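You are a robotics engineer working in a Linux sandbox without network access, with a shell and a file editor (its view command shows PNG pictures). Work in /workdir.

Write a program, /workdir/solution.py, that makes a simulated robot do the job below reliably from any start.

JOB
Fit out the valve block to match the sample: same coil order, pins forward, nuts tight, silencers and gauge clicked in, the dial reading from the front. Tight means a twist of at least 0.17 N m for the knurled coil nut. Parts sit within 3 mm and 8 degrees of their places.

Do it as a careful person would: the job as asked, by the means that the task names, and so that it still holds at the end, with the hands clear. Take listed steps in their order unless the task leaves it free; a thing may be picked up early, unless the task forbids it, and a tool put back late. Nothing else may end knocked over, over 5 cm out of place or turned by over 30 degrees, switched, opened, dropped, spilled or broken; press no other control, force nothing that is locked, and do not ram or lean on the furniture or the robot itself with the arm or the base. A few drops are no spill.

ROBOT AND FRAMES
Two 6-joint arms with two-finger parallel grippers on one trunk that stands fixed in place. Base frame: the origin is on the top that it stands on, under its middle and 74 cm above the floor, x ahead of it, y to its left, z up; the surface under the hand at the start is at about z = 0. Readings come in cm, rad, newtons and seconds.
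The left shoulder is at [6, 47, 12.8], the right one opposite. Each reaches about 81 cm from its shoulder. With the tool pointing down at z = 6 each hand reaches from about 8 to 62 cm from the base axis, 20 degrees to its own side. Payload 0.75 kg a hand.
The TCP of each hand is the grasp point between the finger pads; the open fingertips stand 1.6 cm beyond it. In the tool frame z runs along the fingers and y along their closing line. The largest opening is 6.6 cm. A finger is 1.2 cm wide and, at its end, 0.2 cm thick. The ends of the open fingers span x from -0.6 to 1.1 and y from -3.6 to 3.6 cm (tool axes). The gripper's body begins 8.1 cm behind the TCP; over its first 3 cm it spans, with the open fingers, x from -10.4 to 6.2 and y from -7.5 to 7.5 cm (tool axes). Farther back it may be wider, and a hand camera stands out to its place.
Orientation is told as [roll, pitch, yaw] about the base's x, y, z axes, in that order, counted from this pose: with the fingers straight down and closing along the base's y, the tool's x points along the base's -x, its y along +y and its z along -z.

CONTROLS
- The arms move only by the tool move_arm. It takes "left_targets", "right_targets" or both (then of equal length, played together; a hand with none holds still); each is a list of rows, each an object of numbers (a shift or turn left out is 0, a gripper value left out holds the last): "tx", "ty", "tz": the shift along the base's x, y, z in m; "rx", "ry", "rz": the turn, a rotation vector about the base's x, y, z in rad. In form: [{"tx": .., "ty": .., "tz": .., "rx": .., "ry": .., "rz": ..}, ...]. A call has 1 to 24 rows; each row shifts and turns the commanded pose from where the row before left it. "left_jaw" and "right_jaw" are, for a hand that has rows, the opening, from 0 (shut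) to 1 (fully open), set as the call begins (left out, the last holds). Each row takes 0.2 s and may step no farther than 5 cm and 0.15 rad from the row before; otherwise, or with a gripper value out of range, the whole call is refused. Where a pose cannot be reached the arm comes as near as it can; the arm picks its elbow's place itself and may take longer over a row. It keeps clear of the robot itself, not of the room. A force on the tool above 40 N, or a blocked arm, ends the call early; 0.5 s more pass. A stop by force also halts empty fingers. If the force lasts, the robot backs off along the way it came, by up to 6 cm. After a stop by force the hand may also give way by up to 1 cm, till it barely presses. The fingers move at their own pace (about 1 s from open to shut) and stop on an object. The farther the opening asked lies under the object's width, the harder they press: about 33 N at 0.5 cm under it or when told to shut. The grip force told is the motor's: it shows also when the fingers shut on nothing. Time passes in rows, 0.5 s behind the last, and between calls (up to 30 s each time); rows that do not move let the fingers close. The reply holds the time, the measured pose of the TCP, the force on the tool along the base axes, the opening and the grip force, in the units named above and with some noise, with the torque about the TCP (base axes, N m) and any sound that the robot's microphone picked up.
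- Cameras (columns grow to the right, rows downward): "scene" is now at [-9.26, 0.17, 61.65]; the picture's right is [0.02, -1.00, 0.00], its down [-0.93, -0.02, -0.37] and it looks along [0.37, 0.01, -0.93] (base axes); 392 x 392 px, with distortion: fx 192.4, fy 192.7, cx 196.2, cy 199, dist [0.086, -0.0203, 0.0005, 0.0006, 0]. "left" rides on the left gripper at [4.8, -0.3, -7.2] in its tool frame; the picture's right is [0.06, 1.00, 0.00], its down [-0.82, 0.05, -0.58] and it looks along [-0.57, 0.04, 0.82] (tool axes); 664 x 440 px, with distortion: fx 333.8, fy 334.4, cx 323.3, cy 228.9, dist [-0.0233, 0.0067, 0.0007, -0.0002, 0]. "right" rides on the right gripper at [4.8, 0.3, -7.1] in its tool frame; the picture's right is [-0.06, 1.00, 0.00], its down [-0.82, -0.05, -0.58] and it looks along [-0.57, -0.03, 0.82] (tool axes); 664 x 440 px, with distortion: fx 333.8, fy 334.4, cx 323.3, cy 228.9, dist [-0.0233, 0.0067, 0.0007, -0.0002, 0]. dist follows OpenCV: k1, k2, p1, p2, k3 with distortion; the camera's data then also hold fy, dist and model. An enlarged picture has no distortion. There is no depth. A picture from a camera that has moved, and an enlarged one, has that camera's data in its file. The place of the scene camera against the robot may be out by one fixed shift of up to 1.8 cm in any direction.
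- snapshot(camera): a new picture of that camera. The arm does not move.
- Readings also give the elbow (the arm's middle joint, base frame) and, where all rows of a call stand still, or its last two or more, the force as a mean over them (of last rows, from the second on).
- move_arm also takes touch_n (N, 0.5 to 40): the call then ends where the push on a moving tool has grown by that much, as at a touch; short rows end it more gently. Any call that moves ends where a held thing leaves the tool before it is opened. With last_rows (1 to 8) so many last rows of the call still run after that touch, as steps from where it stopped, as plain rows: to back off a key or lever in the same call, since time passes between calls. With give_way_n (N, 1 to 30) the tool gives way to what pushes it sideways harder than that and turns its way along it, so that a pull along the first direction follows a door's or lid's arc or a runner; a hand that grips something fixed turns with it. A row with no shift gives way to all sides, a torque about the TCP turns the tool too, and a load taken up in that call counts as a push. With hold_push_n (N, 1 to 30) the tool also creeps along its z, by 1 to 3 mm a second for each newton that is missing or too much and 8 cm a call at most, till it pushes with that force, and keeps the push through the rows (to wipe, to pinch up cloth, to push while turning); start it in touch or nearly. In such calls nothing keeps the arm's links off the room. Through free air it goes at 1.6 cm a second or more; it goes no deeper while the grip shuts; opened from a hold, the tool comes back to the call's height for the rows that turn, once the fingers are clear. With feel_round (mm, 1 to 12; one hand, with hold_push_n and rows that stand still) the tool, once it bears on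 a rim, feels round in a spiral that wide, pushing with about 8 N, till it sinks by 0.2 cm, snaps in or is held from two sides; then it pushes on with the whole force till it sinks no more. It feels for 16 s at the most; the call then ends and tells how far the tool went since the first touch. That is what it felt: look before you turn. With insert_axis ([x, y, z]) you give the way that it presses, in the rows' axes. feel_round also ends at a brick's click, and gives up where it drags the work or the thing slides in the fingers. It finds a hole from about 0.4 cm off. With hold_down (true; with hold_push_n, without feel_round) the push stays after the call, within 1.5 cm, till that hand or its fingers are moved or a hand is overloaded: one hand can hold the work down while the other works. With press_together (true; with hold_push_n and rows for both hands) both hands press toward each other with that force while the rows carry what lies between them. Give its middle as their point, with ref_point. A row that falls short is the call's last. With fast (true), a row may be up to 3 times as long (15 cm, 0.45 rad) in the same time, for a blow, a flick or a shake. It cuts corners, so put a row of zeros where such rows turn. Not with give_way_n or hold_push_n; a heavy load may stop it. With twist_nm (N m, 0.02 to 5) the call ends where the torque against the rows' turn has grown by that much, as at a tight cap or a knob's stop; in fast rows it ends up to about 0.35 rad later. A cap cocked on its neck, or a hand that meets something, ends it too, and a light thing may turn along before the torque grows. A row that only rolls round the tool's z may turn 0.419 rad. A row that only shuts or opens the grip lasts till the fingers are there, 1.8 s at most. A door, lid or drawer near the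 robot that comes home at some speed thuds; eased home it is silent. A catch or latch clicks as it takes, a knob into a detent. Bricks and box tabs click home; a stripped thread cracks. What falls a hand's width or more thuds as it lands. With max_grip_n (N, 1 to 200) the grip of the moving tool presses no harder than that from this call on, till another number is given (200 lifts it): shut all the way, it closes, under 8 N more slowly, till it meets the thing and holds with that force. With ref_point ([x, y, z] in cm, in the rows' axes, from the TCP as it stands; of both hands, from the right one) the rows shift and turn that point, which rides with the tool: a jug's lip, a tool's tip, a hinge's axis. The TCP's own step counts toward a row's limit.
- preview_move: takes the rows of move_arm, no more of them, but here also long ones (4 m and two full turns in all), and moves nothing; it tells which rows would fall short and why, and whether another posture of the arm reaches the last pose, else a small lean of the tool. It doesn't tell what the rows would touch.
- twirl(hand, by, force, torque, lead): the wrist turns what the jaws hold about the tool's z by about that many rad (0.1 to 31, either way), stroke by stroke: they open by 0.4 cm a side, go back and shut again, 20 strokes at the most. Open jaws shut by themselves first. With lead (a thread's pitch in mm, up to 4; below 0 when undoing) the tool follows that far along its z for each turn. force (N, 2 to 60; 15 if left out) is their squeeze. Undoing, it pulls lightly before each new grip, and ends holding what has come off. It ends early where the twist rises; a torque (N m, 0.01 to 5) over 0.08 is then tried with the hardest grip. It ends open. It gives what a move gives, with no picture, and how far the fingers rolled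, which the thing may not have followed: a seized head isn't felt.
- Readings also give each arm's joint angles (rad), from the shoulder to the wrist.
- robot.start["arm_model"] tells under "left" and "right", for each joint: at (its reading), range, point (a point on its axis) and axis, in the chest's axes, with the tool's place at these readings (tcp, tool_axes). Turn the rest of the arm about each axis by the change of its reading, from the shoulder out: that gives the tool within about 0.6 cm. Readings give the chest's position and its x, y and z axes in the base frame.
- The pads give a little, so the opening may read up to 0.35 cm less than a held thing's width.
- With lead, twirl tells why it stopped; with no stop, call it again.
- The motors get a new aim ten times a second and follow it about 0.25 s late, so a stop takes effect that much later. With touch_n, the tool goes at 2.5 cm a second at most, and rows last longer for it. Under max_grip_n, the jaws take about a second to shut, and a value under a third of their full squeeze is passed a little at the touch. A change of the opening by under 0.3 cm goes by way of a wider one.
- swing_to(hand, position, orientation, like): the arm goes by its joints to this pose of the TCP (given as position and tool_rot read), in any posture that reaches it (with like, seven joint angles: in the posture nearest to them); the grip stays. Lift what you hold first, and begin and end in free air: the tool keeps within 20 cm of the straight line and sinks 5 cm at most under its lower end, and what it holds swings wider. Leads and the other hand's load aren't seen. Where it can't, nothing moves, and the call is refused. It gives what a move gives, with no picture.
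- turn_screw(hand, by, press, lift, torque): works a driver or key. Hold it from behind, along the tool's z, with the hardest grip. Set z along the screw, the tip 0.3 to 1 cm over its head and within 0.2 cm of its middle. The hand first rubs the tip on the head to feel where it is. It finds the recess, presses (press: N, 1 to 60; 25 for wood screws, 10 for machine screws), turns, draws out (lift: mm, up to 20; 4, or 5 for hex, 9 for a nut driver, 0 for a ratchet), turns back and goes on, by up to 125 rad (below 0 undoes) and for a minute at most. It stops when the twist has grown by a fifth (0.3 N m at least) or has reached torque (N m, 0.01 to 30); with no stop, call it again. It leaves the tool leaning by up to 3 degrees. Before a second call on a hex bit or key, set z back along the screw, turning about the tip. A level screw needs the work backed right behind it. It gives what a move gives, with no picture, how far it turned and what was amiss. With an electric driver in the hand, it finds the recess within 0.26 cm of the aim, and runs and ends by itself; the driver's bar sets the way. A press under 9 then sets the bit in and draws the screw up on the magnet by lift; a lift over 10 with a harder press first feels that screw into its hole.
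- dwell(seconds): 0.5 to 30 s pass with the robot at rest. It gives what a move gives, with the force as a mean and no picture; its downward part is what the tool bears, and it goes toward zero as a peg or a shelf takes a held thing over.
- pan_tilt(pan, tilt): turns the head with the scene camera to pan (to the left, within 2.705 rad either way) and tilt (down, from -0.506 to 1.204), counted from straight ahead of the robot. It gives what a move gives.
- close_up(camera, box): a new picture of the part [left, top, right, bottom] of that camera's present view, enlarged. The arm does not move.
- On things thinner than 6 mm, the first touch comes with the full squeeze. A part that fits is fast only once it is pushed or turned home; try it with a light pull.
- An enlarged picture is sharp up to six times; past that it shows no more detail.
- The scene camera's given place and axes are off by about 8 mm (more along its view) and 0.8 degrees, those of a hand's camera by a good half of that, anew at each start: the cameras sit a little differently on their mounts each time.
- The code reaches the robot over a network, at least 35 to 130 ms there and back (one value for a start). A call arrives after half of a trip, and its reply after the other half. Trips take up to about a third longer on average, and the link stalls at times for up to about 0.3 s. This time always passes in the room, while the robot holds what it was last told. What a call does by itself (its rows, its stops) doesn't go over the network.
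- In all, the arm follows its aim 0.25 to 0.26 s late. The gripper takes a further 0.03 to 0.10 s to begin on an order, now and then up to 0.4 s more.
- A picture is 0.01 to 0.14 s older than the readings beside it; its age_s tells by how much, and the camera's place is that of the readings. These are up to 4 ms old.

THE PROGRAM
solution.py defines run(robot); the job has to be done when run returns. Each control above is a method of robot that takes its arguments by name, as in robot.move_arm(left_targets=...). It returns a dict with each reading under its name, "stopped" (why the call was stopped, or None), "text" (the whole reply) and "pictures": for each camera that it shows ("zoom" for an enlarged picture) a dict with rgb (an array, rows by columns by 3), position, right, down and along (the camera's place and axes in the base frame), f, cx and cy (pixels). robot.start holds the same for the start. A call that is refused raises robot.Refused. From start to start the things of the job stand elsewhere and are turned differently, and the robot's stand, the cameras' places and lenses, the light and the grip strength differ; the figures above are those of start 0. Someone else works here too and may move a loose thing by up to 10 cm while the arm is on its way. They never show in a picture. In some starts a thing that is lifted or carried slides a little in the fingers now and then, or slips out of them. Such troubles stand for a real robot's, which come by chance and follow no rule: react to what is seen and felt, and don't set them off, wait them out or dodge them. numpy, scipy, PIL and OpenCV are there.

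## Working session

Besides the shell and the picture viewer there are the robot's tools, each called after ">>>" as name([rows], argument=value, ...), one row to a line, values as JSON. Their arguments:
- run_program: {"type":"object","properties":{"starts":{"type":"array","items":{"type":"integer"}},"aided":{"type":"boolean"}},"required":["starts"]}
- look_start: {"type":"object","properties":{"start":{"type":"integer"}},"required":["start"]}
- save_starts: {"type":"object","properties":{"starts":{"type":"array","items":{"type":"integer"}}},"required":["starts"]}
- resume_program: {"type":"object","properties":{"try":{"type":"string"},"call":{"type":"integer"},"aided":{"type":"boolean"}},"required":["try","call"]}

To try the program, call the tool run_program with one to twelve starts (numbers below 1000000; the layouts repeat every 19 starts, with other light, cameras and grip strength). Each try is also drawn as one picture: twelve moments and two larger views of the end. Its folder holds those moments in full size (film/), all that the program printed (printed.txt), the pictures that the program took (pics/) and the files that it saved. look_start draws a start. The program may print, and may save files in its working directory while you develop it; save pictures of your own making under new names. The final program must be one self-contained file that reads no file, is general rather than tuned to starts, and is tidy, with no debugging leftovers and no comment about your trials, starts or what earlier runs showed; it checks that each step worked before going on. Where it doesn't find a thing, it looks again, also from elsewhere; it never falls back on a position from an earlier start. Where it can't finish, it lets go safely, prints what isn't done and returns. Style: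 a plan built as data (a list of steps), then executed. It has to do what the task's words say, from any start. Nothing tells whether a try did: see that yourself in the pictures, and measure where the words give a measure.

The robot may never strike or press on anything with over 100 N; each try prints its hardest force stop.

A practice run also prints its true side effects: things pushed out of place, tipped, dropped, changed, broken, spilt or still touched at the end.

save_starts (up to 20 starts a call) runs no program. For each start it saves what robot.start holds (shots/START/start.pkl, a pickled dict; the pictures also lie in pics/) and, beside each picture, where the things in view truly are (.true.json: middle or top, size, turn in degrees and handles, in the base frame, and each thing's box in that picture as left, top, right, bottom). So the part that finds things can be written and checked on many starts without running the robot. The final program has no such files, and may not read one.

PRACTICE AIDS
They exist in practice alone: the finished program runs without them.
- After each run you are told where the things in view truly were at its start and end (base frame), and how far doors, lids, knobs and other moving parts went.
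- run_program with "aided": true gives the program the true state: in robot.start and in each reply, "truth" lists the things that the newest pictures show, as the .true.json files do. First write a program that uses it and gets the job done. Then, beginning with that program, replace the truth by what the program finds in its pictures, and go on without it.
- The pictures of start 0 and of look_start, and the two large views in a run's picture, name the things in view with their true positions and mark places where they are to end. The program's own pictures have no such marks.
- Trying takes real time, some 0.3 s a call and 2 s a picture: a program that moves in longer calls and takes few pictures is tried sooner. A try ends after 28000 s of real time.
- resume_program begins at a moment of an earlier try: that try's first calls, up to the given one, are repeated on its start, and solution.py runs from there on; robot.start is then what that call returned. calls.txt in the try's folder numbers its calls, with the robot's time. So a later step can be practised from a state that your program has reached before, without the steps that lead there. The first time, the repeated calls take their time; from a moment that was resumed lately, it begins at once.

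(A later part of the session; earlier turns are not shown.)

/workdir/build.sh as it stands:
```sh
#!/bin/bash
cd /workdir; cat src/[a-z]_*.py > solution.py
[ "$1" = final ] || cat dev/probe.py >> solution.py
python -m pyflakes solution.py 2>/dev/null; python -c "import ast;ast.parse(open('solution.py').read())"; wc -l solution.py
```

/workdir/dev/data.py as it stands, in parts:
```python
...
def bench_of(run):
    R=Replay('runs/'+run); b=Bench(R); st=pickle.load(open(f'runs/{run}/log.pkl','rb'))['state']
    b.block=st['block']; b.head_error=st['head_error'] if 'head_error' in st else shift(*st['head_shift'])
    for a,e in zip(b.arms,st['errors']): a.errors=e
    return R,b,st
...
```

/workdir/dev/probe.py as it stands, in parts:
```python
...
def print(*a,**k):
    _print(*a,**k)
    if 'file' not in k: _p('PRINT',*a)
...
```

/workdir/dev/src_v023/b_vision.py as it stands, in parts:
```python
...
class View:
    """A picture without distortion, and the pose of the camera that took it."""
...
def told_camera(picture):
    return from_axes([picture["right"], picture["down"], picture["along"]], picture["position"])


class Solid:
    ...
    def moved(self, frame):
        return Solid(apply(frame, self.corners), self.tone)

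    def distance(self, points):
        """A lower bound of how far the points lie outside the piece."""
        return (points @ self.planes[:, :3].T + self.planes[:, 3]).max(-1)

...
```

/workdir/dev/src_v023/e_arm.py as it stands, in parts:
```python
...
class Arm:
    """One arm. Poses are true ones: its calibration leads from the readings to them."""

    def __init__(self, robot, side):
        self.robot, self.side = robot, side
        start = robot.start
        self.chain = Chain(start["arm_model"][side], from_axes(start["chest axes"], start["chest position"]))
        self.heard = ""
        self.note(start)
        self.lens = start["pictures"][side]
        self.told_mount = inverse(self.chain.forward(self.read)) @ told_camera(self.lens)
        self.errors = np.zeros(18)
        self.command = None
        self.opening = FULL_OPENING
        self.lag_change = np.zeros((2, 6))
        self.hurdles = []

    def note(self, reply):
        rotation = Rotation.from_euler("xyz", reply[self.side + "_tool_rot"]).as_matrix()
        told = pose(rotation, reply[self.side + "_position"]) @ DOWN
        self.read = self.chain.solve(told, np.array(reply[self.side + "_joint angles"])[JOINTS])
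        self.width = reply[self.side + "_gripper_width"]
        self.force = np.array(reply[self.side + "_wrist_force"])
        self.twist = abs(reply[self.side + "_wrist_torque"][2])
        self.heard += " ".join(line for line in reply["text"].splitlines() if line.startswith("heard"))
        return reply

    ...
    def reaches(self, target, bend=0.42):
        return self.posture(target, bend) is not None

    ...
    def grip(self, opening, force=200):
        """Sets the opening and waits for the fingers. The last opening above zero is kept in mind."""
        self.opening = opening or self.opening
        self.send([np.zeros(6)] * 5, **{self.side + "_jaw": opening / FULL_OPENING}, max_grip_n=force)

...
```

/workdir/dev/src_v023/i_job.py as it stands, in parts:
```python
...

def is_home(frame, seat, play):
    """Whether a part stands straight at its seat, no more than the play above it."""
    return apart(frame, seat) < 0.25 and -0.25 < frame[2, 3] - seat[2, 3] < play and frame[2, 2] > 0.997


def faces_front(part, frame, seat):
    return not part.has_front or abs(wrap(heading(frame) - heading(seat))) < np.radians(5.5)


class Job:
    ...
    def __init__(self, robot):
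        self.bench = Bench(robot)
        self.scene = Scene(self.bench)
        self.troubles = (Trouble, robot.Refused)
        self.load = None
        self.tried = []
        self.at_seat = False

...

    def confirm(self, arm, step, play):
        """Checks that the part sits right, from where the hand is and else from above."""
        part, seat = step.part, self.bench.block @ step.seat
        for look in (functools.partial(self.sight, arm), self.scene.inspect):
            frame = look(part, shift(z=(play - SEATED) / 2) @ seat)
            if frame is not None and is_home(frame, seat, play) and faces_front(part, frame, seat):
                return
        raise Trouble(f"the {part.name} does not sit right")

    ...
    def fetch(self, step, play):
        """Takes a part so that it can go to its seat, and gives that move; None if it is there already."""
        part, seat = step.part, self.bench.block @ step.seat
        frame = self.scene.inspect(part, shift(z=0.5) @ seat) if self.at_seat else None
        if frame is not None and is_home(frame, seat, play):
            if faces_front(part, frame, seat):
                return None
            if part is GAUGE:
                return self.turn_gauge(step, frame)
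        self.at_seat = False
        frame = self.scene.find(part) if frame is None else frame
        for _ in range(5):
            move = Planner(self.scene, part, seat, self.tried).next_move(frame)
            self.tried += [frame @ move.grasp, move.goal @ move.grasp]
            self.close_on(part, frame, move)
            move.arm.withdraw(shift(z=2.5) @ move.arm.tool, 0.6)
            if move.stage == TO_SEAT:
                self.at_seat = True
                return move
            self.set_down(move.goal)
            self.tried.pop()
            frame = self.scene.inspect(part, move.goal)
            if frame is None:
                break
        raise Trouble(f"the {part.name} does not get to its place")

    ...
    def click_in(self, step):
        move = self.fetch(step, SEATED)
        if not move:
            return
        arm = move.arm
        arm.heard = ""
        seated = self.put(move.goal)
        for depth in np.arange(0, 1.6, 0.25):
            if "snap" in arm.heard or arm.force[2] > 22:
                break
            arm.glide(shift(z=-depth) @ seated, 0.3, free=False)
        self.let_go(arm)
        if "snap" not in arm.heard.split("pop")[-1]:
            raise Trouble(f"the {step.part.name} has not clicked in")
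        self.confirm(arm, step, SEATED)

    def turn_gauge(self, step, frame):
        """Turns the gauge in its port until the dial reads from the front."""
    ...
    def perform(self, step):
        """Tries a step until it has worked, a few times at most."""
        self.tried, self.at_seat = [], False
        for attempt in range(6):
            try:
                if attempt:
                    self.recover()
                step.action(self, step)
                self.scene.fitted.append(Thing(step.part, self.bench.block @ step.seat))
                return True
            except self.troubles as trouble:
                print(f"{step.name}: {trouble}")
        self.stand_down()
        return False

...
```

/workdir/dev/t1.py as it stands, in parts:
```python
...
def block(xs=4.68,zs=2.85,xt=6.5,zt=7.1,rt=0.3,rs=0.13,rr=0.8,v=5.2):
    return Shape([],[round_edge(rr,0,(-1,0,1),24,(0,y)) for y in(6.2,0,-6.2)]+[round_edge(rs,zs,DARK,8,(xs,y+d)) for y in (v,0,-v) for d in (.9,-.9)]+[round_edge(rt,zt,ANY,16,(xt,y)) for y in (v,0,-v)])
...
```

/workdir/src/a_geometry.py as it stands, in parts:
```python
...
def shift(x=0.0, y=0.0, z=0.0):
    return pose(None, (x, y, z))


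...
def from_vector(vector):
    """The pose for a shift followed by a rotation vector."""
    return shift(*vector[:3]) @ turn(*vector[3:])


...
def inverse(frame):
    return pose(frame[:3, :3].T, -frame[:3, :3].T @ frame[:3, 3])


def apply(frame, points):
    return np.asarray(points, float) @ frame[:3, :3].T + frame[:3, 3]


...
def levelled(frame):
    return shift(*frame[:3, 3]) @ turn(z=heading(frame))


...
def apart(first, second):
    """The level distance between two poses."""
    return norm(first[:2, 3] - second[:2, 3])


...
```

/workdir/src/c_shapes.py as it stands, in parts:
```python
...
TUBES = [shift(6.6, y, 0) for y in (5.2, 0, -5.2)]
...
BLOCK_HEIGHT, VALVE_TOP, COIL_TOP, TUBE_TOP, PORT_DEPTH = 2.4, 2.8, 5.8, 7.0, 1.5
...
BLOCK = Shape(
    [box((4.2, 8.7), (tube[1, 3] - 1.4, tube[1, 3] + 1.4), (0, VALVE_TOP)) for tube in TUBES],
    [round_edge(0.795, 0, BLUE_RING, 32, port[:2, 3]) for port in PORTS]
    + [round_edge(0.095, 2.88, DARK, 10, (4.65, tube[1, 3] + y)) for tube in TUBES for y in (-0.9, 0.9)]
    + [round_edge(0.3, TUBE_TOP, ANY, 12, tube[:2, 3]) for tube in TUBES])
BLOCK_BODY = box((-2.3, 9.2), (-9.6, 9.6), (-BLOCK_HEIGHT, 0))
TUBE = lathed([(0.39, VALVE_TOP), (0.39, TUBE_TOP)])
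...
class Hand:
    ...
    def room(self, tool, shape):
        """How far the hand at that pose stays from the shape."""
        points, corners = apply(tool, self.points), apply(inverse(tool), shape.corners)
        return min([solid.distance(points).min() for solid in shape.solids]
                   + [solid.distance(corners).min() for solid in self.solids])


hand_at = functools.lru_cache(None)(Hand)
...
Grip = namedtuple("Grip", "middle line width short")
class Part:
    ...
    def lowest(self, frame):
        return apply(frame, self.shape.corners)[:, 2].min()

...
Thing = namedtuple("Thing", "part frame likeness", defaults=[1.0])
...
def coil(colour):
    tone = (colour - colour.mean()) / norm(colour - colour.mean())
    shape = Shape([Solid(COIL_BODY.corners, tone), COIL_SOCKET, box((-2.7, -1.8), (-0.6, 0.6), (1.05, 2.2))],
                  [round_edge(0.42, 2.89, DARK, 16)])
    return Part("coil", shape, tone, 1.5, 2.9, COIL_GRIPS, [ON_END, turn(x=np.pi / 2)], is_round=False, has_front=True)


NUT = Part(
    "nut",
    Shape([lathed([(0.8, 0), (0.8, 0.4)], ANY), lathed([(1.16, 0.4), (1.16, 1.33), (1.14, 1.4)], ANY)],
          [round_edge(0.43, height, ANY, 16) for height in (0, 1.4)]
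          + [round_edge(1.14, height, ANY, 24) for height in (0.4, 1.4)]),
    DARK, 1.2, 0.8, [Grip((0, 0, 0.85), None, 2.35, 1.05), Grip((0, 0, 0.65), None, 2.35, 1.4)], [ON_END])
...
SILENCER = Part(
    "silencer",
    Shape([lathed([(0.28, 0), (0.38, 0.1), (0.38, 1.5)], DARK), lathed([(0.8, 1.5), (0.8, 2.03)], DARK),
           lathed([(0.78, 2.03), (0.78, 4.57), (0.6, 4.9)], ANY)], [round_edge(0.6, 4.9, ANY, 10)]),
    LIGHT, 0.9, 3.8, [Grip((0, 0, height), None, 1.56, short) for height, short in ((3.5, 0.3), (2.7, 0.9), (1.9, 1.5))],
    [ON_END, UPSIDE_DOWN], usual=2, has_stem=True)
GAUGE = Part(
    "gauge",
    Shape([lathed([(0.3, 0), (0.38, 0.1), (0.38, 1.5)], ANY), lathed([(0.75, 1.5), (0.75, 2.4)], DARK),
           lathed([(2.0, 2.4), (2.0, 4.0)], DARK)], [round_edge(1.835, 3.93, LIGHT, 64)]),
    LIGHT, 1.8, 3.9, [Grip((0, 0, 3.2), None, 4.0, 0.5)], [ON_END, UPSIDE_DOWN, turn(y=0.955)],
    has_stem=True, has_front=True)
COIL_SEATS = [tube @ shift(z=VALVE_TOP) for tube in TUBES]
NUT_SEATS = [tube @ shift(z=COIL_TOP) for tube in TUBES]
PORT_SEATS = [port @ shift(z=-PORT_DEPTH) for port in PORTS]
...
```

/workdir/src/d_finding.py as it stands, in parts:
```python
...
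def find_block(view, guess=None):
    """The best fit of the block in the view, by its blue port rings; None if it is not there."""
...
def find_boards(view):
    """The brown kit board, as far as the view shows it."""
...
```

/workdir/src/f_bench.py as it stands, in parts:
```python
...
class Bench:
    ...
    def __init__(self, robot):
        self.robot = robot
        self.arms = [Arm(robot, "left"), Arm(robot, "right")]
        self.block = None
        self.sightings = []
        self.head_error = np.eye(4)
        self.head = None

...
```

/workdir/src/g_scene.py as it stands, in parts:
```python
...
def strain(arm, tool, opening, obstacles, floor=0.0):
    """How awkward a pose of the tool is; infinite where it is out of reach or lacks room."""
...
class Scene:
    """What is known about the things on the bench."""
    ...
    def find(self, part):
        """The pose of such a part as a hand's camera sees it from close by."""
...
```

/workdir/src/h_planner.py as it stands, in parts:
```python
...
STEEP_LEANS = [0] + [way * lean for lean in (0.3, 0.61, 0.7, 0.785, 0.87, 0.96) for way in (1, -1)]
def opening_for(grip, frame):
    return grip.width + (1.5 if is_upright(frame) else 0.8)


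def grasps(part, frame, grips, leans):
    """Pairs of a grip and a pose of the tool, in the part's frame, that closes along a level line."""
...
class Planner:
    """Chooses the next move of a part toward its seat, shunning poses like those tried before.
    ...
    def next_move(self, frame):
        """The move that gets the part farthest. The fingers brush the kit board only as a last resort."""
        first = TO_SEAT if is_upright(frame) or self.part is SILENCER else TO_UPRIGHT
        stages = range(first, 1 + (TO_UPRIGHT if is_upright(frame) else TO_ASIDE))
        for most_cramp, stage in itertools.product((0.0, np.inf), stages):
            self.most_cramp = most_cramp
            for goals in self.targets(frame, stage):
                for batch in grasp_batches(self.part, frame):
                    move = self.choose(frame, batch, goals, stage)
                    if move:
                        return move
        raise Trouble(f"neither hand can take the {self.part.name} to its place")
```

```bash
cd /workdir; python - <<'E'
from dev.sub import *
sub(C,"""LIGHT, 0.9, 3.8, [Grip((0, 0, height), None, 1.56, short) for height, short in ((3.5, 0.3), (2.7, 0.9), (1.9, 1.5))],
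""","""LIGHT, 0.9, 3.8,
    [Grip((0, 0, 3.5), None, 1.56, 0.3), Grip((0, 0, 2.7), None, 1.56, 0.9), Grip((0, 0, 1.9), None, 1.56, 0.9)],
""")
# sounds shared by both arms
sub(E,"    def __init__(self, robot, side):\n        self.robot, self.side = robot, side\n","    def __init__(self, robot, side, sounds):\n        self.robot, self.side, self.sounds = robot, side, sounds\n")
sub(E,'        self.heard = ""\n','')
sub(E,'''        self.heard += " ".join(line for line in reply["text"].splitlines() if line.startswith("heard"))''','''        self.sounds += [line for line in reply["text"].splitlines() if line.startswith("heard")]''')
sub(F,'''        self.arms = [Arm(robot, "left"), Arm(robot, "right")]''','''        self.sounds = []
        self.arms = [Arm(robot, side, self.sounds) for side in ("left", "right")]''')
sub(J,'''def is_home(frame, seat, play):
    """Whether a part stands straight at its seat, no more than the play above it."""
    return apart(frame, seat) < 0.25 and -0.25 < frame[2, 3] - seat[2, 3] < play and frame[2, 2] > 0.997


''','')
sub(J,'''    def confirm(self, arm, step, play):''','''    def has_clicked(self):
        """Whether a stem has clicked in during this step and not come out since."""
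        return "snap" in " ".join(self.bench.sounds).split("pop")[-1]

    def is_home(self, part, frame, seat, play):
        """Whether a part stands straight at its seat: clicked in, or no more than the play above it."""
        rise = frame[2, 3] - seat[2, 3]
        is_down = self.has_clicked() and abs(rise) < PORT_DEPTH if part.has_stem else -0.25 < rise < play
        return is_down and apart(frame, seat) < 0.25 and frame[2, 2] > 0.997

    def confirm(self, arm, step, play):''')
sub(J,"if frame is not None and is_home(frame, seat, play) and faces_front","if frame is not None and self.is_home(part, frame, seat, play) and faces_front")
sub(J,'''        if frame is not None and is_home(frame, seat, play):
            if faces_front(part, frame, seat):
                return None
            if part is GAUGE:
                return self.turn_gauge(step, frame)
        self.at_seat = False
        frame = self.scene.find(part) if frame is None else frame
        for _ in range(5):
            move =''','''        self.at_seat = frame is not None
        frame = self.scene.find(part) if frame is None else frame
        for _ in range(5):
            if self.is_home(part, frame, seat, play):
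                self.at_seat = True
                if faces_front(part, frame, seat):
                    return None
                if part is GAUGE:
                    return self.turn_gauge(step, frame)
            move =''')
sub(J,'''        arm.heard = ""
''','''        self.bench.sounds.clear()
''')
sub(J,'''if "snap" in arm.heard or arm.force''','''if self.has_clicked() or arm.force''')
sub(J,'''if "snap" not in arm.heard.split("pop")[-1]:''','''if not self.has_clicked():''')
sub(J,'''        self.tried, self.at_seat = [], False
''','''        self.tried, self.at_seat = [], False
        self.bench.sounds.clear()
''')
E
sed -n '/    def fetch/,/    def recover/p' src/i_job.py
cat > dev/t37.py <<'E'
import sys,pickle,time; sys.path.insert(0,'dev')
from data import *
run='023_start107'; R,b,st=bench_of(run); b.can_go=lambda arm,*tools: all(map(arm.reaches,tools))
f=find_block(View(R.at(79)['pictures']['zoom'])); err=b.block@inverse(levelled(f.pose))
sc=Scene(b); sc.fixed+=[TUBE.moved(b.block@t) for t in TUBES]+[s.moved(b.block) for s in [BLOCK_BODY,*BLOCK.solids]]
views=[View(p,err@told_camera(p)) for p in (R.at(n)['pictures']['zoom'] for n in range(80,89))]
sc.boards=[x for v in views for x in find_boards(v)]
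for x in sc.boards: print(x.corners.min(0),x.corners.max(0))
C=coil(np.array([200,80,40.]))
sc.fitted=[Thing(C,b.block@s) for s in COIL_SEATS]+[Thing(NUT,b.block@s) for s in NUT_SEATS]
sc.loose=[Thing(SILENCER,shift(16.1,-19.4,.75)),Thing(GAUGE,shift(16.3,-25.4,.75))]
tilt=lambda f:np.degrees(np.arccos(np.clip(f[2,2],-1,1)))
part=SILENCER
for seat in (b.block@PORT_SEATS[0],b.block@PORT_SEATS[2]):
    f=from_vector(np.r_[14.72,-8.9,0.82,np.radians([106.5,34.9,-106.45])]); t0=time.time()
    for k in range(4):
        m=Planner(sc,part,seat,[]).next_move(f)
        pts=apply(f@m.grasp,hand_at(opening_for(m.grip,f)).points)
        print('%.0fs'%(time.time()-t0),m.stage,m.arm.side,m.grip.middle,'take%.0f put%.0f'%(180-tilt(f@m.grasp),180-tilt(m.goal@m.grasp)),'board room %.2f'%min(x.distance(pts).min() for x in sc.boards),apply(inverse(b.block)@m.goal,part.middle).round(1)); f=m.goal
        if m.stage==0: break
E
python dev/t37.py
```

```text
    def fetch(self, step, play):
        """Takes a part so that it can go to its seat, and gives that move; None if it is there already."""
        part, seat = step.part, self.bench.block @ step.seat
        frame = self.scene.inspect(part, shift(z=0.5) @ seat) if self.at_seat else None
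        self.at_seat = frame is not None
        frame = self.scene.find(part) if frame is None else frame
        for _ in range(5):
            if self.is_home(part, frame, seat, play):
                self.at_seat = True
                if faces_front(part, frame, seat):
                    return None
                if part is GAUGE:
                    return self.turn_gauge(step, frame)
            move = Planner(self.scene, part, seat, self.tried).next_move(frame)
            self.tried += [frame @ move.grasp, move.goal @ move.grasp]
            self.close_on(part, frame, move)
            move.arm.withdraw(shift(z=2.5) @ move.arm.tool, 0.6)
            if move.stage == TO_SEAT:
                self.at_seat = True
                return move
            self.set_down(move.goal)
            self.tried.pop()
            frame = self.scene.inspect(part, move.goal)
            if frame is None:
                break
        raise Trouble(f"the {part.name} does not get to its place")

    def recover(self):
[ 11.391 -19.798  -2.2  ] [ 19.618 -12.274   2.2  ]
[ 11.431 -29.386  -2.2  ] [ 19.851 -12.279   2.2  ]
[ 11.37  -24.194  -2.2  ] [ 19.692 -12.278   2.2  ]
[ 11.466 -29.381  -2.2  ] [ 19.844 -12.284   2.2  ]
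[53.46  24.511 -2.2  ] [57.357 48.806  2.2  ]
6s 1 right (0, 0, 3.5) take35 put55 board room -0.58 [ 0.  -6.2  2. ]
9s 0 left (0, 0, 3.5) take0 put0 board room 5.17 [0.  6.2 2. ]
4s 0 right (0, 0, 3.5) take35 put55 board room -0.58 [ 0.  -6.2  2. ]
```

```bash
cd /workdir; cat >> dev/t37.py <<'E'
f=from_vector(np.r_[14.72,-8.9,0.82,np.radians([106.5,34.9,-106.45])]); P=Planner(sc,part,seat,[]); rows=[]
for grip,g in grasps(part,f,part.grips,STEEP_LEANS):
    t=f@g; h=hand_at(opening_for(grip,f)); pts=apply(t,h.points); a=b.arms[1]
    rows.append((min(x.distance(pts).min() for x in sc.boards),h.room(t,P.obstacles),pts[:,2].min(),grip.middle[2],np.degrees(np.arcsin(t[:3,2]@f[:3,2])),apply(inverse(g),grip.middle)[2],strain(a,t,opening_for(grip,f),P.obstacles,part.lowest(f)),a.reaches(t),np.sign(t[:3,1]@np.cross((0,0,1),f[:3,2]))))
for r in sorted(rows,key=lambda r:-min(r[0],r[1]))[:30]: print(np.array(r,float).round(2))
E
python dev/t37.py | tail -30
```

```text
[0.17 0.39 0.62 1.9  0.03 1.4  1.76 1.   1.  ]
[0.17 0.21 0.37 1.9  0.03 1.15 2.13 1.   1.  ]
[ 0.16  0.4   0.62  1.9   0.03  1.4   1.26  1.   -1.  ]
[ 0.16  0.21  0.37  1.9   0.03  1.15  1.65  1.   -1.  ]
[ 0.16  0.08  0.12  1.9   0.03  0.9    inf  1.   -1.  ]
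[0.16 0.08 0.12 1.9  0.03 0.9   inf 1.   1.  ]
[  0.01   0.42   0.24   1.9  -17.16   1.15   2.42   1.     1.  ]
[  0.     0.42   0.23   1.9  -17.16   1.15   2.18   1.    -1.  ]
[ -0.04   0.64   0.47   1.9  -17.16   1.4    1.97   1.     1.  ]
[ -0.04   0.65   0.47   1.9  -17.16   1.4    1.73   1.    -1.  ]
[-0.09  0.55  0.62  2.7   0.03  1.4   1.44  1.    1.  ]
[-0.09  0.56  0.62  2.7   0.03  1.4   0.95  1.   -1.  ]
[ -0.2    0.37  -0.     1.9  -17.16   0.9     inf   1.     1.  ]
[ -0.2    0.38  -0.01   1.9  -17.16   0.9     inf   1.    -1.  ]
[ -0.26   0.88   0.36   1.9  -34.92   1.4    2.61   1.     1.  ]
[ -0.27   0.88   0.35   1.9  -34.92   1.4    2.32   1.    -1.  ]
[-0.31  0.55  0.12  2.7   0.03  0.9    inf  1.    1.  ]
[-0.31  0.55  0.37  2.7   0.03  1.15  1.44  1.    1.  ]
[-0.31  0.22  0.12  2.7   0.03  0.9    inf  1.   -1.  ]
[-0.31  0.47  0.37  2.7   0.03  1.15  1.13  1.   -1.  ]
[-0.35 -0.27  0.47  3.5  17.22  1.4    inf  1.    1.  ]
[ -0.39   0.94   0.47   2.7  -17.16   1.4    1.38   1.     1.  ]
[ -0.39   0.94   0.47   2.7  -17.16   1.4    1.15   1.    -1.  ]
[-0.39 -0.23  0.23  3.5  17.22  1.15   inf  1.    1.  ]
[ -0.42   0.85  -0.     2.7  -17.16   0.9     inf   1.     1.  ]
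[ -0.43   0.85  -0.01   2.7  -17.16   0.9     inf   1.    -1.  ]
[ -0.44   0.99   0.33   1.9  -40.08   1.4    3.82   1.     1.  ]
[ -0.45   1.     0.32   1.9  -40.08   1.4    2.85   1.    -1.  ]
[-0.46  1.03  0.62  3.5   0.03  1.4   0.54  1.    1.  ]
[-0.46  0.95  0.37  3.5   0.03  1.15  0.63  1.    1.  ]
```

```bash
cd /workdir; python - <<'E'
from dev.sub import *
sub(H,"itertools.product((0.0, np.inf), stages)","itertools.product((0.1, 0.45, np.inf), stages)")
sub(H,"The fingers brush the kit board only as a last resort.","Room at the kit board is given up only as a last resort.")
sub(H,"The move that gets the part farthest. Room","The move that gets farthest. Room")
E
python dev/t37.py | sed -n 6,11p; ./build.sh; awk 'length>120{print FILENAME": "FNR": "length}' src/*.py; python -c "print([(s,s%19) for s in (126,145,164,114,115,116,117,118,120,121,122,124)])"
```

```text
5s 2 right (0, 0, 1.9) take0 put0 board room 0.16 [ 0.2 -3.1  0.8]
9s 1 right (0, 0, 3.5) take35 put55 board room 2.68 [ 0.  -6.2  2. ]
12s 0 left (0, 0, 3.5) take0 put0 board room 5.17 [0.  6.2 2. ]
4s 2 right (0, 0, 1.9) take0 put0 board room 0.16 [ 0.2 -3.1  0.8]
6s 0 right (0, 0, 3.5) take35 put55 board room 2.68 [ 0.  -6.2  2. ]
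[0.17 0.39 0.62 1.9  0.03 1.4  1.76 1.   1.  ]
1820 solution.py
[(126, 12), (145, 12), (164, 12), (114, 0), (115, 1), (116, 2), (117, 3), (118, 4), (120, 6), (121, 7), (122, 8), (124, 10)]
```

>>> run_program(starts=[126,145,164,114,115,116,117,118,120,121,122,124])

```text
start 126: the program ran to its end; ended at 1357 s after 675 calls; force stops 0; side effects: none; picture: runs/024_start126/film.png
truly, at the start (base frame, cm): green valve coil middle [6.6, 25.2, 2.3], turned -66.0 degrees; orange valve coil middle [8.0, 20.3, 2.3], turned -80.0 degrees; blue valve coil middle [5.2, 30.2, 2.3], turned -70.0 degrees; knurled coil nut middle [-0.2, 30.4, 1.5], turned 90.0 degrees; knurled coil nut middle [0.8, 23.6, 1.5], turned -74.0 degrees; knurled coil nut middle [2.2, 18.6, 1.5], turned -74.0 degrees; silencer middle [12.5, -10.4, 0.8], turned 126.0 degrees; silencer middle [15.9, -19.5, 3.2], turned -88.0 degrees; pressure gauge middle [16.1, -25.5, 2.7], turned -88.0 degrees; green parts bin middle [45.5, -28.0, 3.8], turned -88.0 degrees; green parts bin middle [45.5, 81.0, 3.8], turned -87.0 degrees; kit board middle [15.5, -21.0, 1.1], turned -88.0 degrees
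truly, at the end (base frame, cm): green valve coil middle [17.9, 7.2, 6.7], turned -90.0 degrees; orange valve coil middle [17.9, 2.0, 6.7], turned -90.0 degrees; blue valve coil middle [17.9, -3.2, 6.7], turned -90.0 degrees; knurled coil nut middle [18.5, 7.2, 8.9], turned 125.0 degrees; knurled coil nut middle [18.5, -3.2, 8.9], turned 26.0 degrees; knurled coil nut middle [18.5, 2.0, 8.9], turned -16.0 degrees; silencer middle [11.9, 8.2, 3.4], turned 78.0 degrees; silencer middle [11.9, -4.2, 3.4], turned -100.0 degrees; pressure gauge middle [11.9, 2.0, 2.9], turned -90.0 degrees; green parts bin middle [45.5, -28.0, 3.8], turned -88.0 degrees; kit board middle [15.5, -20.7, 1.1], turned -88.0 degrees; kit board middle [3.7, 24.4, 0.4], turned -74.0 degrees
right silencer in: the silencer has not clicked in
Done.
calls 675 real 1683 cpu 235

start 145: the program ran to its end; ended at 1778 s after 856 calls; force stops 1, the hardest at 46 N; side effects: none; picture: runs/024_start145/film.png
truly, at the start (base frame, cm): green valve coil middle [6.6, 25.2, 2.3], turned -66.0 degrees; orange valve coil middle [8.0, 20.3, 2.3], turned -80.0 degrees; blue valve coil middle [5.2, 30.2, 2.3], turned -70.0 degrees; knurled coil nut middle [-0.2, 30.4, 1.5], turned 90.0 degrees; knurled coil nut middle [0.8, 23.6, 1.5], turned -74.0 degrees; knurled coil nut middle [2.2, 18.6, 1.5], turned -74.0 degrees; silencer middle [12.5, -10.4, 0.8], turned 126.0 degrees; silencer middle [15.9, -19.5, 3.2], turned -88.0 degrees; pressure gauge middle [16.1, -25.5, 2.7], turned -88.0 degrees; kit board middle [3.7, 24.4, 0.4], turned -74.0 degrees; green parts bin middle [45.5, -28.0, 3.8], turned -88.0 degrees; kit board middle [15.5, -21.0, 1.1], turned -88.0 degrees
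truly, at the end (base frame, cm): green valve coil middle [17.9, 7.2, 6.7], turned -91.0 degrees; orange valve coil middle [17.9, 2.0, 6.7], turned -90.0 degrees; blue valve coil middle [17.9, -3.2, 6.7], turned -90.0 degrees; knurled coil nut middle [18.5, 2.0, 8.9], turned 165.0 degrees; knurled coil nut middle [18.5, 7.2, 8.9], turned -21.0 degrees; knurled coil nut middle [18.5, -3.2, 8.9], turned 3.0 degrees; silencer middle [11.9, 8.2, 3.4], turned 79.0 degrees; silencer middle [11.9, -4.2, 3.4], turned -34.0 degrees; pressure gauge middle [11.9, 2.0, 2.9], turned -90.0 degrees; green parts bin middle [45.5, -28.0, 3.8], turned -88.0 degrees; kit board middle [15.4, -21.2, 1.1], turned -89.0 degrees; kit board middle [3.7, 24.4, 0.4], turned -74.0 degrees
right coil on: the left arm was stopped: out of reach
right silencer in: the right arm was stopped: stopped in row 7 (right hand): the force on the tool passed its limit at 46 N (the readings are from after the stop); the commanded pose is now the measured one
right silencer in: the silencer is no longer where it was
Done.
calls 856 real 2190 cpu 318

start 164: the program ran to its end; ended at 1329 s after 686 calls; force stops 0; side effects: none; picture: runs/024_start164/film.png
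truly, at the start (base frame, cm): green valve coil middle [6.6, 25.2, 2.3], turned -66.0 degrees; orange valve coil middle [8.0, 20.3, 2.3], turned -80.0 degrees; blue valve coil middle [5.2, 30.2, 2.3], turned -70.0 degrees; knurled coil nut middle [-0.2, 30.4, 1.5], turned 90.0 degrees; knurled coil nut middle [0.8, 23.6, 1.5], turned -74.0 degrees; knurled coil nut middle [2.2, 18.6, 1.5], turned -74.0 degrees; silencer middle [12.5, -10.4, 0.8], turned 126.0 degrees; silencer middle [15.9, -19.5, 3.2], turned -88.0 degrees; pressure gauge middle [16.1, -25.5, 2.7], turned -88.0 degrees; green parts bin middle [45.5, -28.0, 3.8], turned -88.0 degrees; kit board middle [15.5, -21.0, 1.1], turned -88.0 degrees
truly, at the end (base frame, cm): green valve coil middle [17.9, 7.2, 6.7], turned -91.0 degrees; orange valve coil middle [17.9, 2.0, 6.7], turned -90.0 degrees; blue valve coil middle [17.9, -3.2, 6.7], turned -90.0 degrees; knurled coil nut middle [18.5, 2.0, 8.9], turned 129.0 degrees; knurled coil nut middle [18.5, 7.2, 8.9], turned -34.0 degrees; knurled coil nut middle [18.5, -3.2, 8.9], turned -14.0 degrees; silencer middle [11.9, 8.2, 3.4], turned 79.0 degrees; silencer middle [11.9, -4.2, 3.4], turned -111.0 degrees; pressure gauge middle [11.9, 2.0, 2.9], turned -90.0 degrees; green parts bin middle [45.5, -28.0, 3.8], turned -88.0 degrees; kit board middle [15.5, -21.0, 1.1], turned -88.0 degrees; kit board middle [3.7, 24.4, 0.4], turned -74.0 degrees
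right coil on: the left arm was stopped: out of reach
Done.
calls 686 real 1591 cpu 175

start 114: the program ran to its end; ended at 1407 s after 707 calls; force stops 0; side effects: none; picture: runs/024_start114/film.png
truly, at the start (base frame, cm): green valve coil middle [16.2, 23.6, 2.3], turned -46.0 degrees; orange valve coil middle [19.1, 19.5, 2.3], turned -60.0 degrees; blue valve coil middle [13.1, 27.9, 2.3], turned -50.0 degrees; knurled coil nut middle [8.2, 24.4, 1.5], turned -54.0 degrees; knurled coil nut middle [11.2, 20.2, 1.5], turned -54.0 degrees; knurled coil nut middle [12.4, 15.7, 1.5], turned 4.0 degrees; silencer middle [26.7, -20.9, 3.2], turned -106.0 degrees; silencer middle [25.5, -25.2, 3.2], turned -106.0 degrees; pressure gauge middle [23.9, -31.0, 2.7], turned -106.0 degrees; kit board middle [13.7, 21.9, 0.4], turned -54.0 degrees; kit board middle [24.6, -26.5, 1.1], turned -106.0 degrees; green parts bin middle [55.5, -33.0, 3.8], turned -88.0 degrees
truly, at the end (base frame, cm): green valve coil middle [27.9, 2.2, 6.7], turned -90.0 degrees; orange valve coil middle [27.9, -3.0, 6.7], turned -91.0 degrees; blue valve coil middle [27.9, -8.2, 6.7], turned -90.0 degrees; knurled coil nut middle [28.5, 2.2, 8.9], turned 21.0 degrees; knurled coil nut middle [28.5, -8.2, 8.9], turned -139.0 degrees; knurled coil nut middle [28.5, -3.0, 8.9], turned 19.0 degrees; silencer middle [21.9, 3.2, 3.4], turned -128.0 degrees; silencer middle [21.9, -9.2, 3.4], turned 142.0 degrees; pressure gauge middle [21.9, -3.0, 2.9], turned -90.0 degrees; kit board middle [24.6, -26.5, 1.1], turned -106.0 degrees; green parts bin middle [55.5, -33.0, 3.8], turned -88.0 degrees; kit board middle [13.7, 21.7, 0.4], turned -54.0 degrees
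middle coil on: the coil is no longer where it was
right silencer in: the silencer has not clicked in
right silencer in: neither hand can take the silencer to its place
right silencer in: neither hand can take the silencer to its place
Done.
calls 707 real 1764 cpu 267

start 115: the program ran to its end; ended at 1060 s after 589 calls; force stops 0; side effects: none; picture: runs/024_start115/film.png
truly, at the start (base frame, cm): green valve coil middle [24.7, 27.8, 2.3], turned -61.0 degrees; orange valve coil middle [27.2, 24.0, 2.3], turned -77.0 degrees; blue valve coil middle [23.9, 33.8, 2.3], turned -67.0 degrees; knurled coil nut middle [18.2, 31.9, 1.5], turned -71.0 degrees; knurled coil nut middle [19.8, 27.0, 1.5], turned -71.0 degrees; knurled coil nut middle [21.5, 22.0, 1.5], turned -71.0 degrees; silencer middle [19.9, -15.2, 3.2], turned -119.0 degrees; silencer middle [17.7, -19.1, 3.2], turned -119.0 degrees; pressure gauge middle [13.5, -29.7, 2.0], turned -157.0 degrees; kit board middle [22.7, 27.9, 0.4], turned -71.0 degrees; kit board middle [16.5, -20.2, 1.1], turned -119.0 degrees; green parts bin middle [55.5, -28.0, 3.8], turned -88.0 degrees
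truly, at the end (base frame, cm): green valve coil middle [27.9, 7.2, 6.7], turned -91.0 degrees; orange valve coil middle [27.9, 2.0, 6.7], turned -90.0 degrees; blue valve coil middle [27.9, -3.2, 6.7], turned -91.0 degrees; knurled coil nut middle [28.5, 7.2, 8.9], turned -18.0 degrees; knurled coil nut middle [28.5, -3.2, 8.9], turned -92.0 degrees; knurled coil nut middle [28.5, 2.0, 8.9], turned -66.0 degrees; silencer middle [21.9, 8.2, 3.4], turned -142.0 degrees; silencer middle [21.9, -4.2, 3.4], turned -142.0 degrees; pressure gauge middle [21.9, 2.0, 2.9], turned -90.0 degrees; kit board middle [22.7, 27.9, 0.4], turned -71.0 degrees; green parts bin middle [55.5, -28.0, 3.8], turned -88.0 degrees; kit board middle [16.6, -20.0, 1.1], turned -119.0 degrees
Done.
calls 589 real 1386 cpu 107

start 116: the program ran to its end; ended at 1010 s after 571 calls; force stops 0; side effects: none; picture: runs/024_start116/film.png
truly, at the start (base frame, cm): green valve coil middle [24.2, 25.3, 2.3], turned -70.0 degrees; orange valve coil middle [25.2, 20.4, 2.3], turned -84.0 degrees; blue valve coil middle [23.1, 30.5, 2.3], turned -74.0 degrees; knurled coil nut middle [17.2, 29.3, 1.5], turned -78.0 degrees; knurled coil nut middle [18.3, 24.2, 1.5], turned -78.0 degrees; knurled coil nut middle [19.4, 19.1, 1.5], turned -78.0 degrees; silencer middle [17.8, -5.3, 3.2], turned -61.0 degrees; silencer middle [20.0, -9.3, 3.2], turned -61.0 degrees; pressure gauge middle [20.4, -32.5, 2.0], turned -180.0 degrees; kit board middle [21.2, 24.8, 0.4], turned -78.0 degrees; kit board middle [20.3, -10.8, 1.1], turned -61.0 degrees
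truly, at the end (base frame, cm): green valve coil middle [32.9, 7.2, 6.7], turned -90.0 degrees; orange valve coil middle [32.9, 2.0, 6.7], turned -90.0 degrees; blue valve coil middle [32.9, -3.2, 6.7], turned -91.0 degrees; knurled coil nut middle [33.5, 2.0, 8.9], turned 131.0 degrees; knurled coil nut middle [33.5, -3.2, 8.9], turned -86.0 degrees; knurled coil nut middle [33.5, 7.2, 8.9], turned -53.0 degrees; silencer middle [26.9, -4.2, 3.4], turned -84.0 degrees; silencer middle [26.9, 8.2, 3.4], turned -59.0 degrees; pressure gauge middle [26.9, 2.0, 2.9], turned -90.0 degrees; kit board middle [21.2, 24.8, 0.4], turned -78.0 degrees; green parts bin middle [60.5, -28.0, 3.8], turned -88.0 degrees
Done.
calls 571 real 1291 cpu 111

start 117: the program ran to its end; ended at 976 s after 527 calls; force stops 0; side effects: none; picture: runs/024_start117/film.png
truly, at the start (base frame, cm): green valve coil middle [8.1, 26.7, 2.3], turned -111.0 degrees; orange valve coil middle [5.7, 22.3, 2.3], turned -125.0 degrees; blue valve coil middle [10.7, 31.3, 2.3], turned -115.0 degrees; knurled coil nut middle [5.5, 34.3, 1.5], turned -119.0 degrees; knurled coil nut middle [3.2, 28.1, 1.5], turned 149.0 degrees; knurled coil nut middle [0.4, 25.2, 1.5], turned -119.0 degrees; silencer middle [4.4, -13.5, 3.2], turned -89.0 degrees; silencer middle [4.5, -18.0, 3.2], turned -89.0 degrees; pressure gauge middle [4.5, -24.0, 2.7], turned -89.0 degrees; green parts bin middle [45.5, -23.0, 3.8], turned -88.0 degrees; kit board middle [5.6, 28.3, 0.4], turned -119.0 degrees
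truly, at the end (base frame, cm): green valve coil middle [17.9, 12.2, 6.7], turned -90.0 degrees; orange valve coil middle [17.9, 7.0, 6.7], turned -90.0 degrees; blue valve coil middle [17.9, 1.8, 6.7], turned -90.0 degrees; knurled coil nut middle [18.5, 12.2, 8.9], turned -42.0 degrees; knurled coil nut middle [18.5, 7.0, 8.9], turned -136.0 degrees; knurled coil nut middle [18.5, 1.8, 8.9], turned -20.0 degrees; silencer middle [11.9, 13.2, 3.4], turned -66.0 degrees; silencer middle [11.9, 0.8, 3.4], turned -87.0 degrees; pressure gauge middle [11.9, 7.0, 2.9], turned -90.0 degrees; green parts bin middle [45.5, -23.0, 3.8], turned -88.0 degrees; kit board middle [5.6, 28.3, 0.4], turned -119.0 degrees
Done.
calls 527 real 1264 cpu 105

start 118: the program ran to its end; ended at 1340 s after 756 calls; force stops 0; side effects: none; picture: runs/024_start118/film.png
truly, at the start (base frame, cm): green valve coil middle [20.1, 18.7, 2.3], turned -108.0 degrees; orange valve coil middle [19.6, 11.5, 2.3], turned 33.0 degrees; blue valve coil middle [22.4, 23.4, 2.3], turned -112.0 degrees; knurled coil nut middle [17.0, 26.1, 1.5], turned -116.0 degrees; knurled coil nut middle [14.8, 21.4, 1.5], turned -116.0 degrees; knurled coil nut middle [12.5, 16.7, 1.5], turned -116.0 degrees; silencer middle [32.3, -14.4, 3.2], turned -77.0 degrees; silencer middle [33.4, -18.8, 3.2], turned -77.0 degrees; pressure gauge middle [34.7, -24.6, 2.7], turned -77.0 degrees; kit board middle [33.2, -20.3, 1.1], turned -77.0 degrees; kit board middle [17.5, 20.1, 0.4], turned -116.0 degrees; green parts bin middle [60.5, -28.0, 3.8], turned -88.0 degrees
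truly, at the end (base frame, cm): green valve coil middle [32.9, 7.2, 6.7], turned -90.0 degrees; orange valve coil middle [32.9, 2.0, 6.7], turned -91.0 degrees; blue valve coil middle [32.9, -3.2, 6.7], turned -90.0 degrees; knurled coil nut middle [33.5, -3.2, 8.9], turned -63.0 degrees; knurled coil nut middle [33.5, 7.2, 8.9], turned -61.0 degrees; knurled coil nut middle [33.5, 2.0, 8.9], turned -121.0 degrees; silencer middle [26.9, 8.2, 3.4], turned -100.0 degrees; silencer middle [26.9, -4.2, 3.4], turned -78.0 degrees; pressure gauge middle [26.9, 2.0, 2.9], turned -90.0 degrees; kit board middle [33.1, -20.4, 1.1], turned -77.0 degrees; kit board middle [17.5, 20.1, 0.4], turned -116.0 degrees; green parts bin middle [60.5, -28.0, 3.8], turned -88.0 degrees
left coil on: the coil is no longer where it was
left coil on: the left arm was stopped: stopped in row 2 (left hand): the held thing left the tool; the commanded pose is now the measured one
left coil on: the left arm was stopped: stopped in row 7 (left hand): the held thing left the tool; the commanded pose is now the measured one
Done.
calls 756 real 1665 cpu 198

start 120: the program ran to its end; ended at 1072 s after 613 calls; force stops 0; side effects: none; picture: runs/024_start120/film.png
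truly, at the start (base frame, cm): green valve coil middle [18.0, 26.8, 2.3], turned -83.0 degrees; orange valve coil middle [20.1, 19.8, 2.3], turned -20.0 degrees; blue valve coil middle [18.1, 32.1, 2.3], turned -87.0 degrees; knurled coil nut middle [12.9, 33.0, 1.5], turned 33.0 degrees; knurled coil nut middle [12.0, 27.0, 1.5], turned -91.0 degrees; knurled coil nut middle [12.0, 21.8, 1.5], turned -91.0 degrees; silencer middle [12.0, -16.6, 3.2], turned -87.0 degrees; silencer middle [12.2, -21.1, 3.2], turned -87.0 degrees; pressure gauge middle [12.5, -27.1, 2.7], turned -87.0 degrees; kit board middle [15.0, 26.9, 0.4], turned -91.0 degrees; green parts bin middle [50.5, -28.0, 3.8], turned -88.0 degrees; kit board middle [11.8, -22.6, 1.1], turned -87.0 degrees
truly, at the end (base frame, cm): green valve coil middle [22.9, 7.2, 6.7], turned -90.0 degrees; orange valve coil middle [22.9, 2.0, 6.7], turned -91.0 degrees; blue valve coil middle [22.9, -3.2, 6.7], turned -90.0 degrees; knurled coil nut middle [23.5, 7.2, 8.9], turned 26.0 degrees; knurled coil nut middle [23.5, -3.2, 8.9], turned -96.0 degrees; knurled coil nut middle [23.5, 2.0, 8.9], turned -55.0 degrees; silencer middle [16.9, -4.2, 3.4], turned -109.0 degrees; silencer middle [16.9, 8.2, 3.4], turned -108.0 degrees; pressure gauge middle [16.9, 2.0, 2.9], turned -90.0 degrees; kit board middle [15.0, 26.9, 0.4], turned -91.0 degrees; green parts bin middle [50.5, -28.0, 3.8], turned -88.0 degrees; kit board middle [11.8, -22.6, 1.1], turned -87.0 degrees
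Done.
calls 613 real 1394 cpu 111

start 121: the program ran to its end; ended at 1107 s after 587 calls; force stops 0; side effects: none; picture: runs/024_start121/film.png
truly, at the start (base frame, cm): green valve coil middle [6.8, 27.1, 2.3], turned -50.0 degrees; orange valve coil middle [9.5, 22.8, 2.3], turned -64.0 degrees; blue valve coil middle [4.0, 31.6, 2.3], turned -54.0 degrees; knurled coil nut middle [-2.6, 29.8, 1.5], turned -84.0 degrees; knurled coil nut middle [1.7, 24.1, 1.5], turned -58.0 degrees; knurled coil nut middle [5.2, 18.1, 1.5], turned -103.0 degrees; silencer middle [12.7, -8.6, 2.7], turned 94.0 degrees; silencer middle [27.7, -18.7, 3.2], turned -98.0 degrees; pressure gauge middle [26.9, -24.7, 2.7], turned -98.0 degrees; green parts bin middle [45.5, -28.0, 3.8], turned -88.0 degrees; kit board middle [27.0, -20.2, 1.1], turned -98.0 degrees
truly, at the end (base frame, cm): green valve coil middle [17.9, 7.2, 6.7], turned -91.0 degrees; orange valve coil middle [17.9, 2.0, 6.7], turned -90.0 degrees; blue valve coil middle [17.9, -3.2, 6.7], turned -90.0 degrees; knurled coil nut middle [18.5, 7.2, 8.9], turned 13.0 degrees; knurled coil nut middle [18.5, 2.0, 8.9], turned 19.0 degrees; knurled coil nut middle [18.5, -3.2, 8.9], turned -29.0 degrees; silencer middle [11.9, -4.2, 3.4], turned 49.0 degrees; silencer middle [11.9, 8.2, 3.4], turned -8.0 degrees; pressure gauge middle [11.9, 2.0, 2.9], turned -91.0 degrees; green parts bin middle [45.5, -28.0, 3.8], turned -88.0 degrees; kit board middle [27.1, -20.1, 1.1], turned -98.0 degrees; kit board middle [4.2, 25.6, 0.4], turned -58.0 degrees
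Done.
calls 587 real 1348 cpu 101

start 122: the program ran to its end; ended at 1072 s after 595 calls; force stops 0; side effects: none; picture: runs/024_start122/film.png
truly, at the start (base frame, cm): green valve coil middle [10.3, 23.1, 2.3], turned -64.0 degrees; orange valve coil middle [11.8, 18.3, 2.3], turned -78.0 degrees; blue valve coil middle [7.2, 28.4, 2.3], turned -146.0 degrees; knurled coil nut middle [2.6, 25.0, 1.5], turned -179.0 degrees; knurled coil nut middle [4.5, 21.3, 1.5], turned -72.0 degrees; knurled coil nut middle [6.1, 16.4, 1.5], turned -72.0 degrees; silencer middle [12.1, -12.5, 3.2], turned -86.0 degrees; silencer middle [12.5, -17.0, 3.2], turned -86.0 degrees; pressure gauge middle [22.5, -27.9, 2.0], turned 152.0 degrees; kit board middle [7.4, 22.2, 0.4], turned -72.0 degrees; green parts bin middle [50.5, -28.0, 3.8], turned -88.0 degrees
truly, at the end (base frame, cm): green valve coil middle [22.9, 7.2, 6.7], turned -90.0 degrees; orange valve coil middle [22.9, 2.0, 6.7], turned -90.0 degrees; blue valve coil middle [22.9, -3.2, 6.7], turned -91.0 degrees; knurled coil nut middle [23.5, -3.2, 8.9], turned -149.0 degrees; knurled coil nut middle [23.5, 7.2, 8.9], turned -54.0 degrees; knurled coil nut middle [23.5, 2.0, 8.9], turned -13.0 degrees; silencer middle [16.9, 8.2, 3.4], turned -131.0 degrees; silencer middle [16.9, -4.2, 3.4], turned -109.0 degrees; pressure gauge middle [16.9, 2.0, 2.9], turned -90.0 degrees; green parts bin middle [50.5, -28.0, 3.8], turned -88.0 degrees; kit board middle [12.1, -18.5, 1.1], turned -86.0 degrees; kit board middle [7.4, 22.2, 0.4], turned -72.0 degrees
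Done.
calls 595 real 1332 cpu 105

start 124: the program ran to its end; ended at 1075 s after 588 calls; force stops 0; side effects: none; picture: runs/024_start124/film.png
truly, at the start (base frame, cm): green valve coil middle [9.4, 29.3, 2.3], turned -7.0 degrees; orange valve coil middle [11.7, 24.7, 2.3], turned -80.0 degrees; blue valve coil middle [8.9, 34.6, 2.3], turned -70.0 degrees; knurled coil nut middle [1.2, 33.3, 1.5], turned 51.0 degrees; knurled coil nut middle [4.5, 28.0, 1.5], turned -74.0 degrees; knurled coil nut middle [5.9, 23.0, 1.5], turned -74.0 degrees; silencer middle [24.4, -14.3, 3.2], turned -125.0 degrees; silencer middle [21.8, -18.0, 3.2], turned -125.0 degrees; pressure gauge middle [14.5, -27.2, 2.0], turned -148.0 degrees; kit board middle [7.4, 28.8, 0.4], turned -74.0 degrees; kit board middle [20.5, -18.9, 1.1], turned -125.0 degrees; green parts bin middle [50.5, -23.0, 3.8], turned -88.0 degrees
truly, at the end (base frame, cm): green valve coil middle [22.9, 12.2, 6.7], turned -91.0 degrees; orange valve coil middle [22.9, 7.0, 6.7], turned -91.0 degrees; blue valve coil middle [22.9, 1.8, 6.7], turned -92.0 degrees; knurled coil nut middle [23.5, 12.2, 8.9], turned 15.0 degrees; knurled coil nut middle [23.5, 7.0, 8.9], turned -58.0 degrees; knurled coil nut middle [23.5, 1.8, 8.9], turned 1.0 degrees; silencer middle [16.9, 0.8, 3.4], turned -147.0 degrees; silencer middle [16.9, 13.2, 3.4], turned -125.0 degrees; pressure gauge middle [16.9, 7.0, 2.9], turned -90.0 degrees; kit board middle [20.6, -18.6, 1.1], turned -125.0 degrees; green parts bin middle [50.5, -23.0, 3.8], turned -88.0 degrees; kit board middle [7.4, 28.8, 0.4], turned -74.0 degrees
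left nut tight: the nut is no longer where it was
Done.
calls 588 real 1405 cpu 150
```

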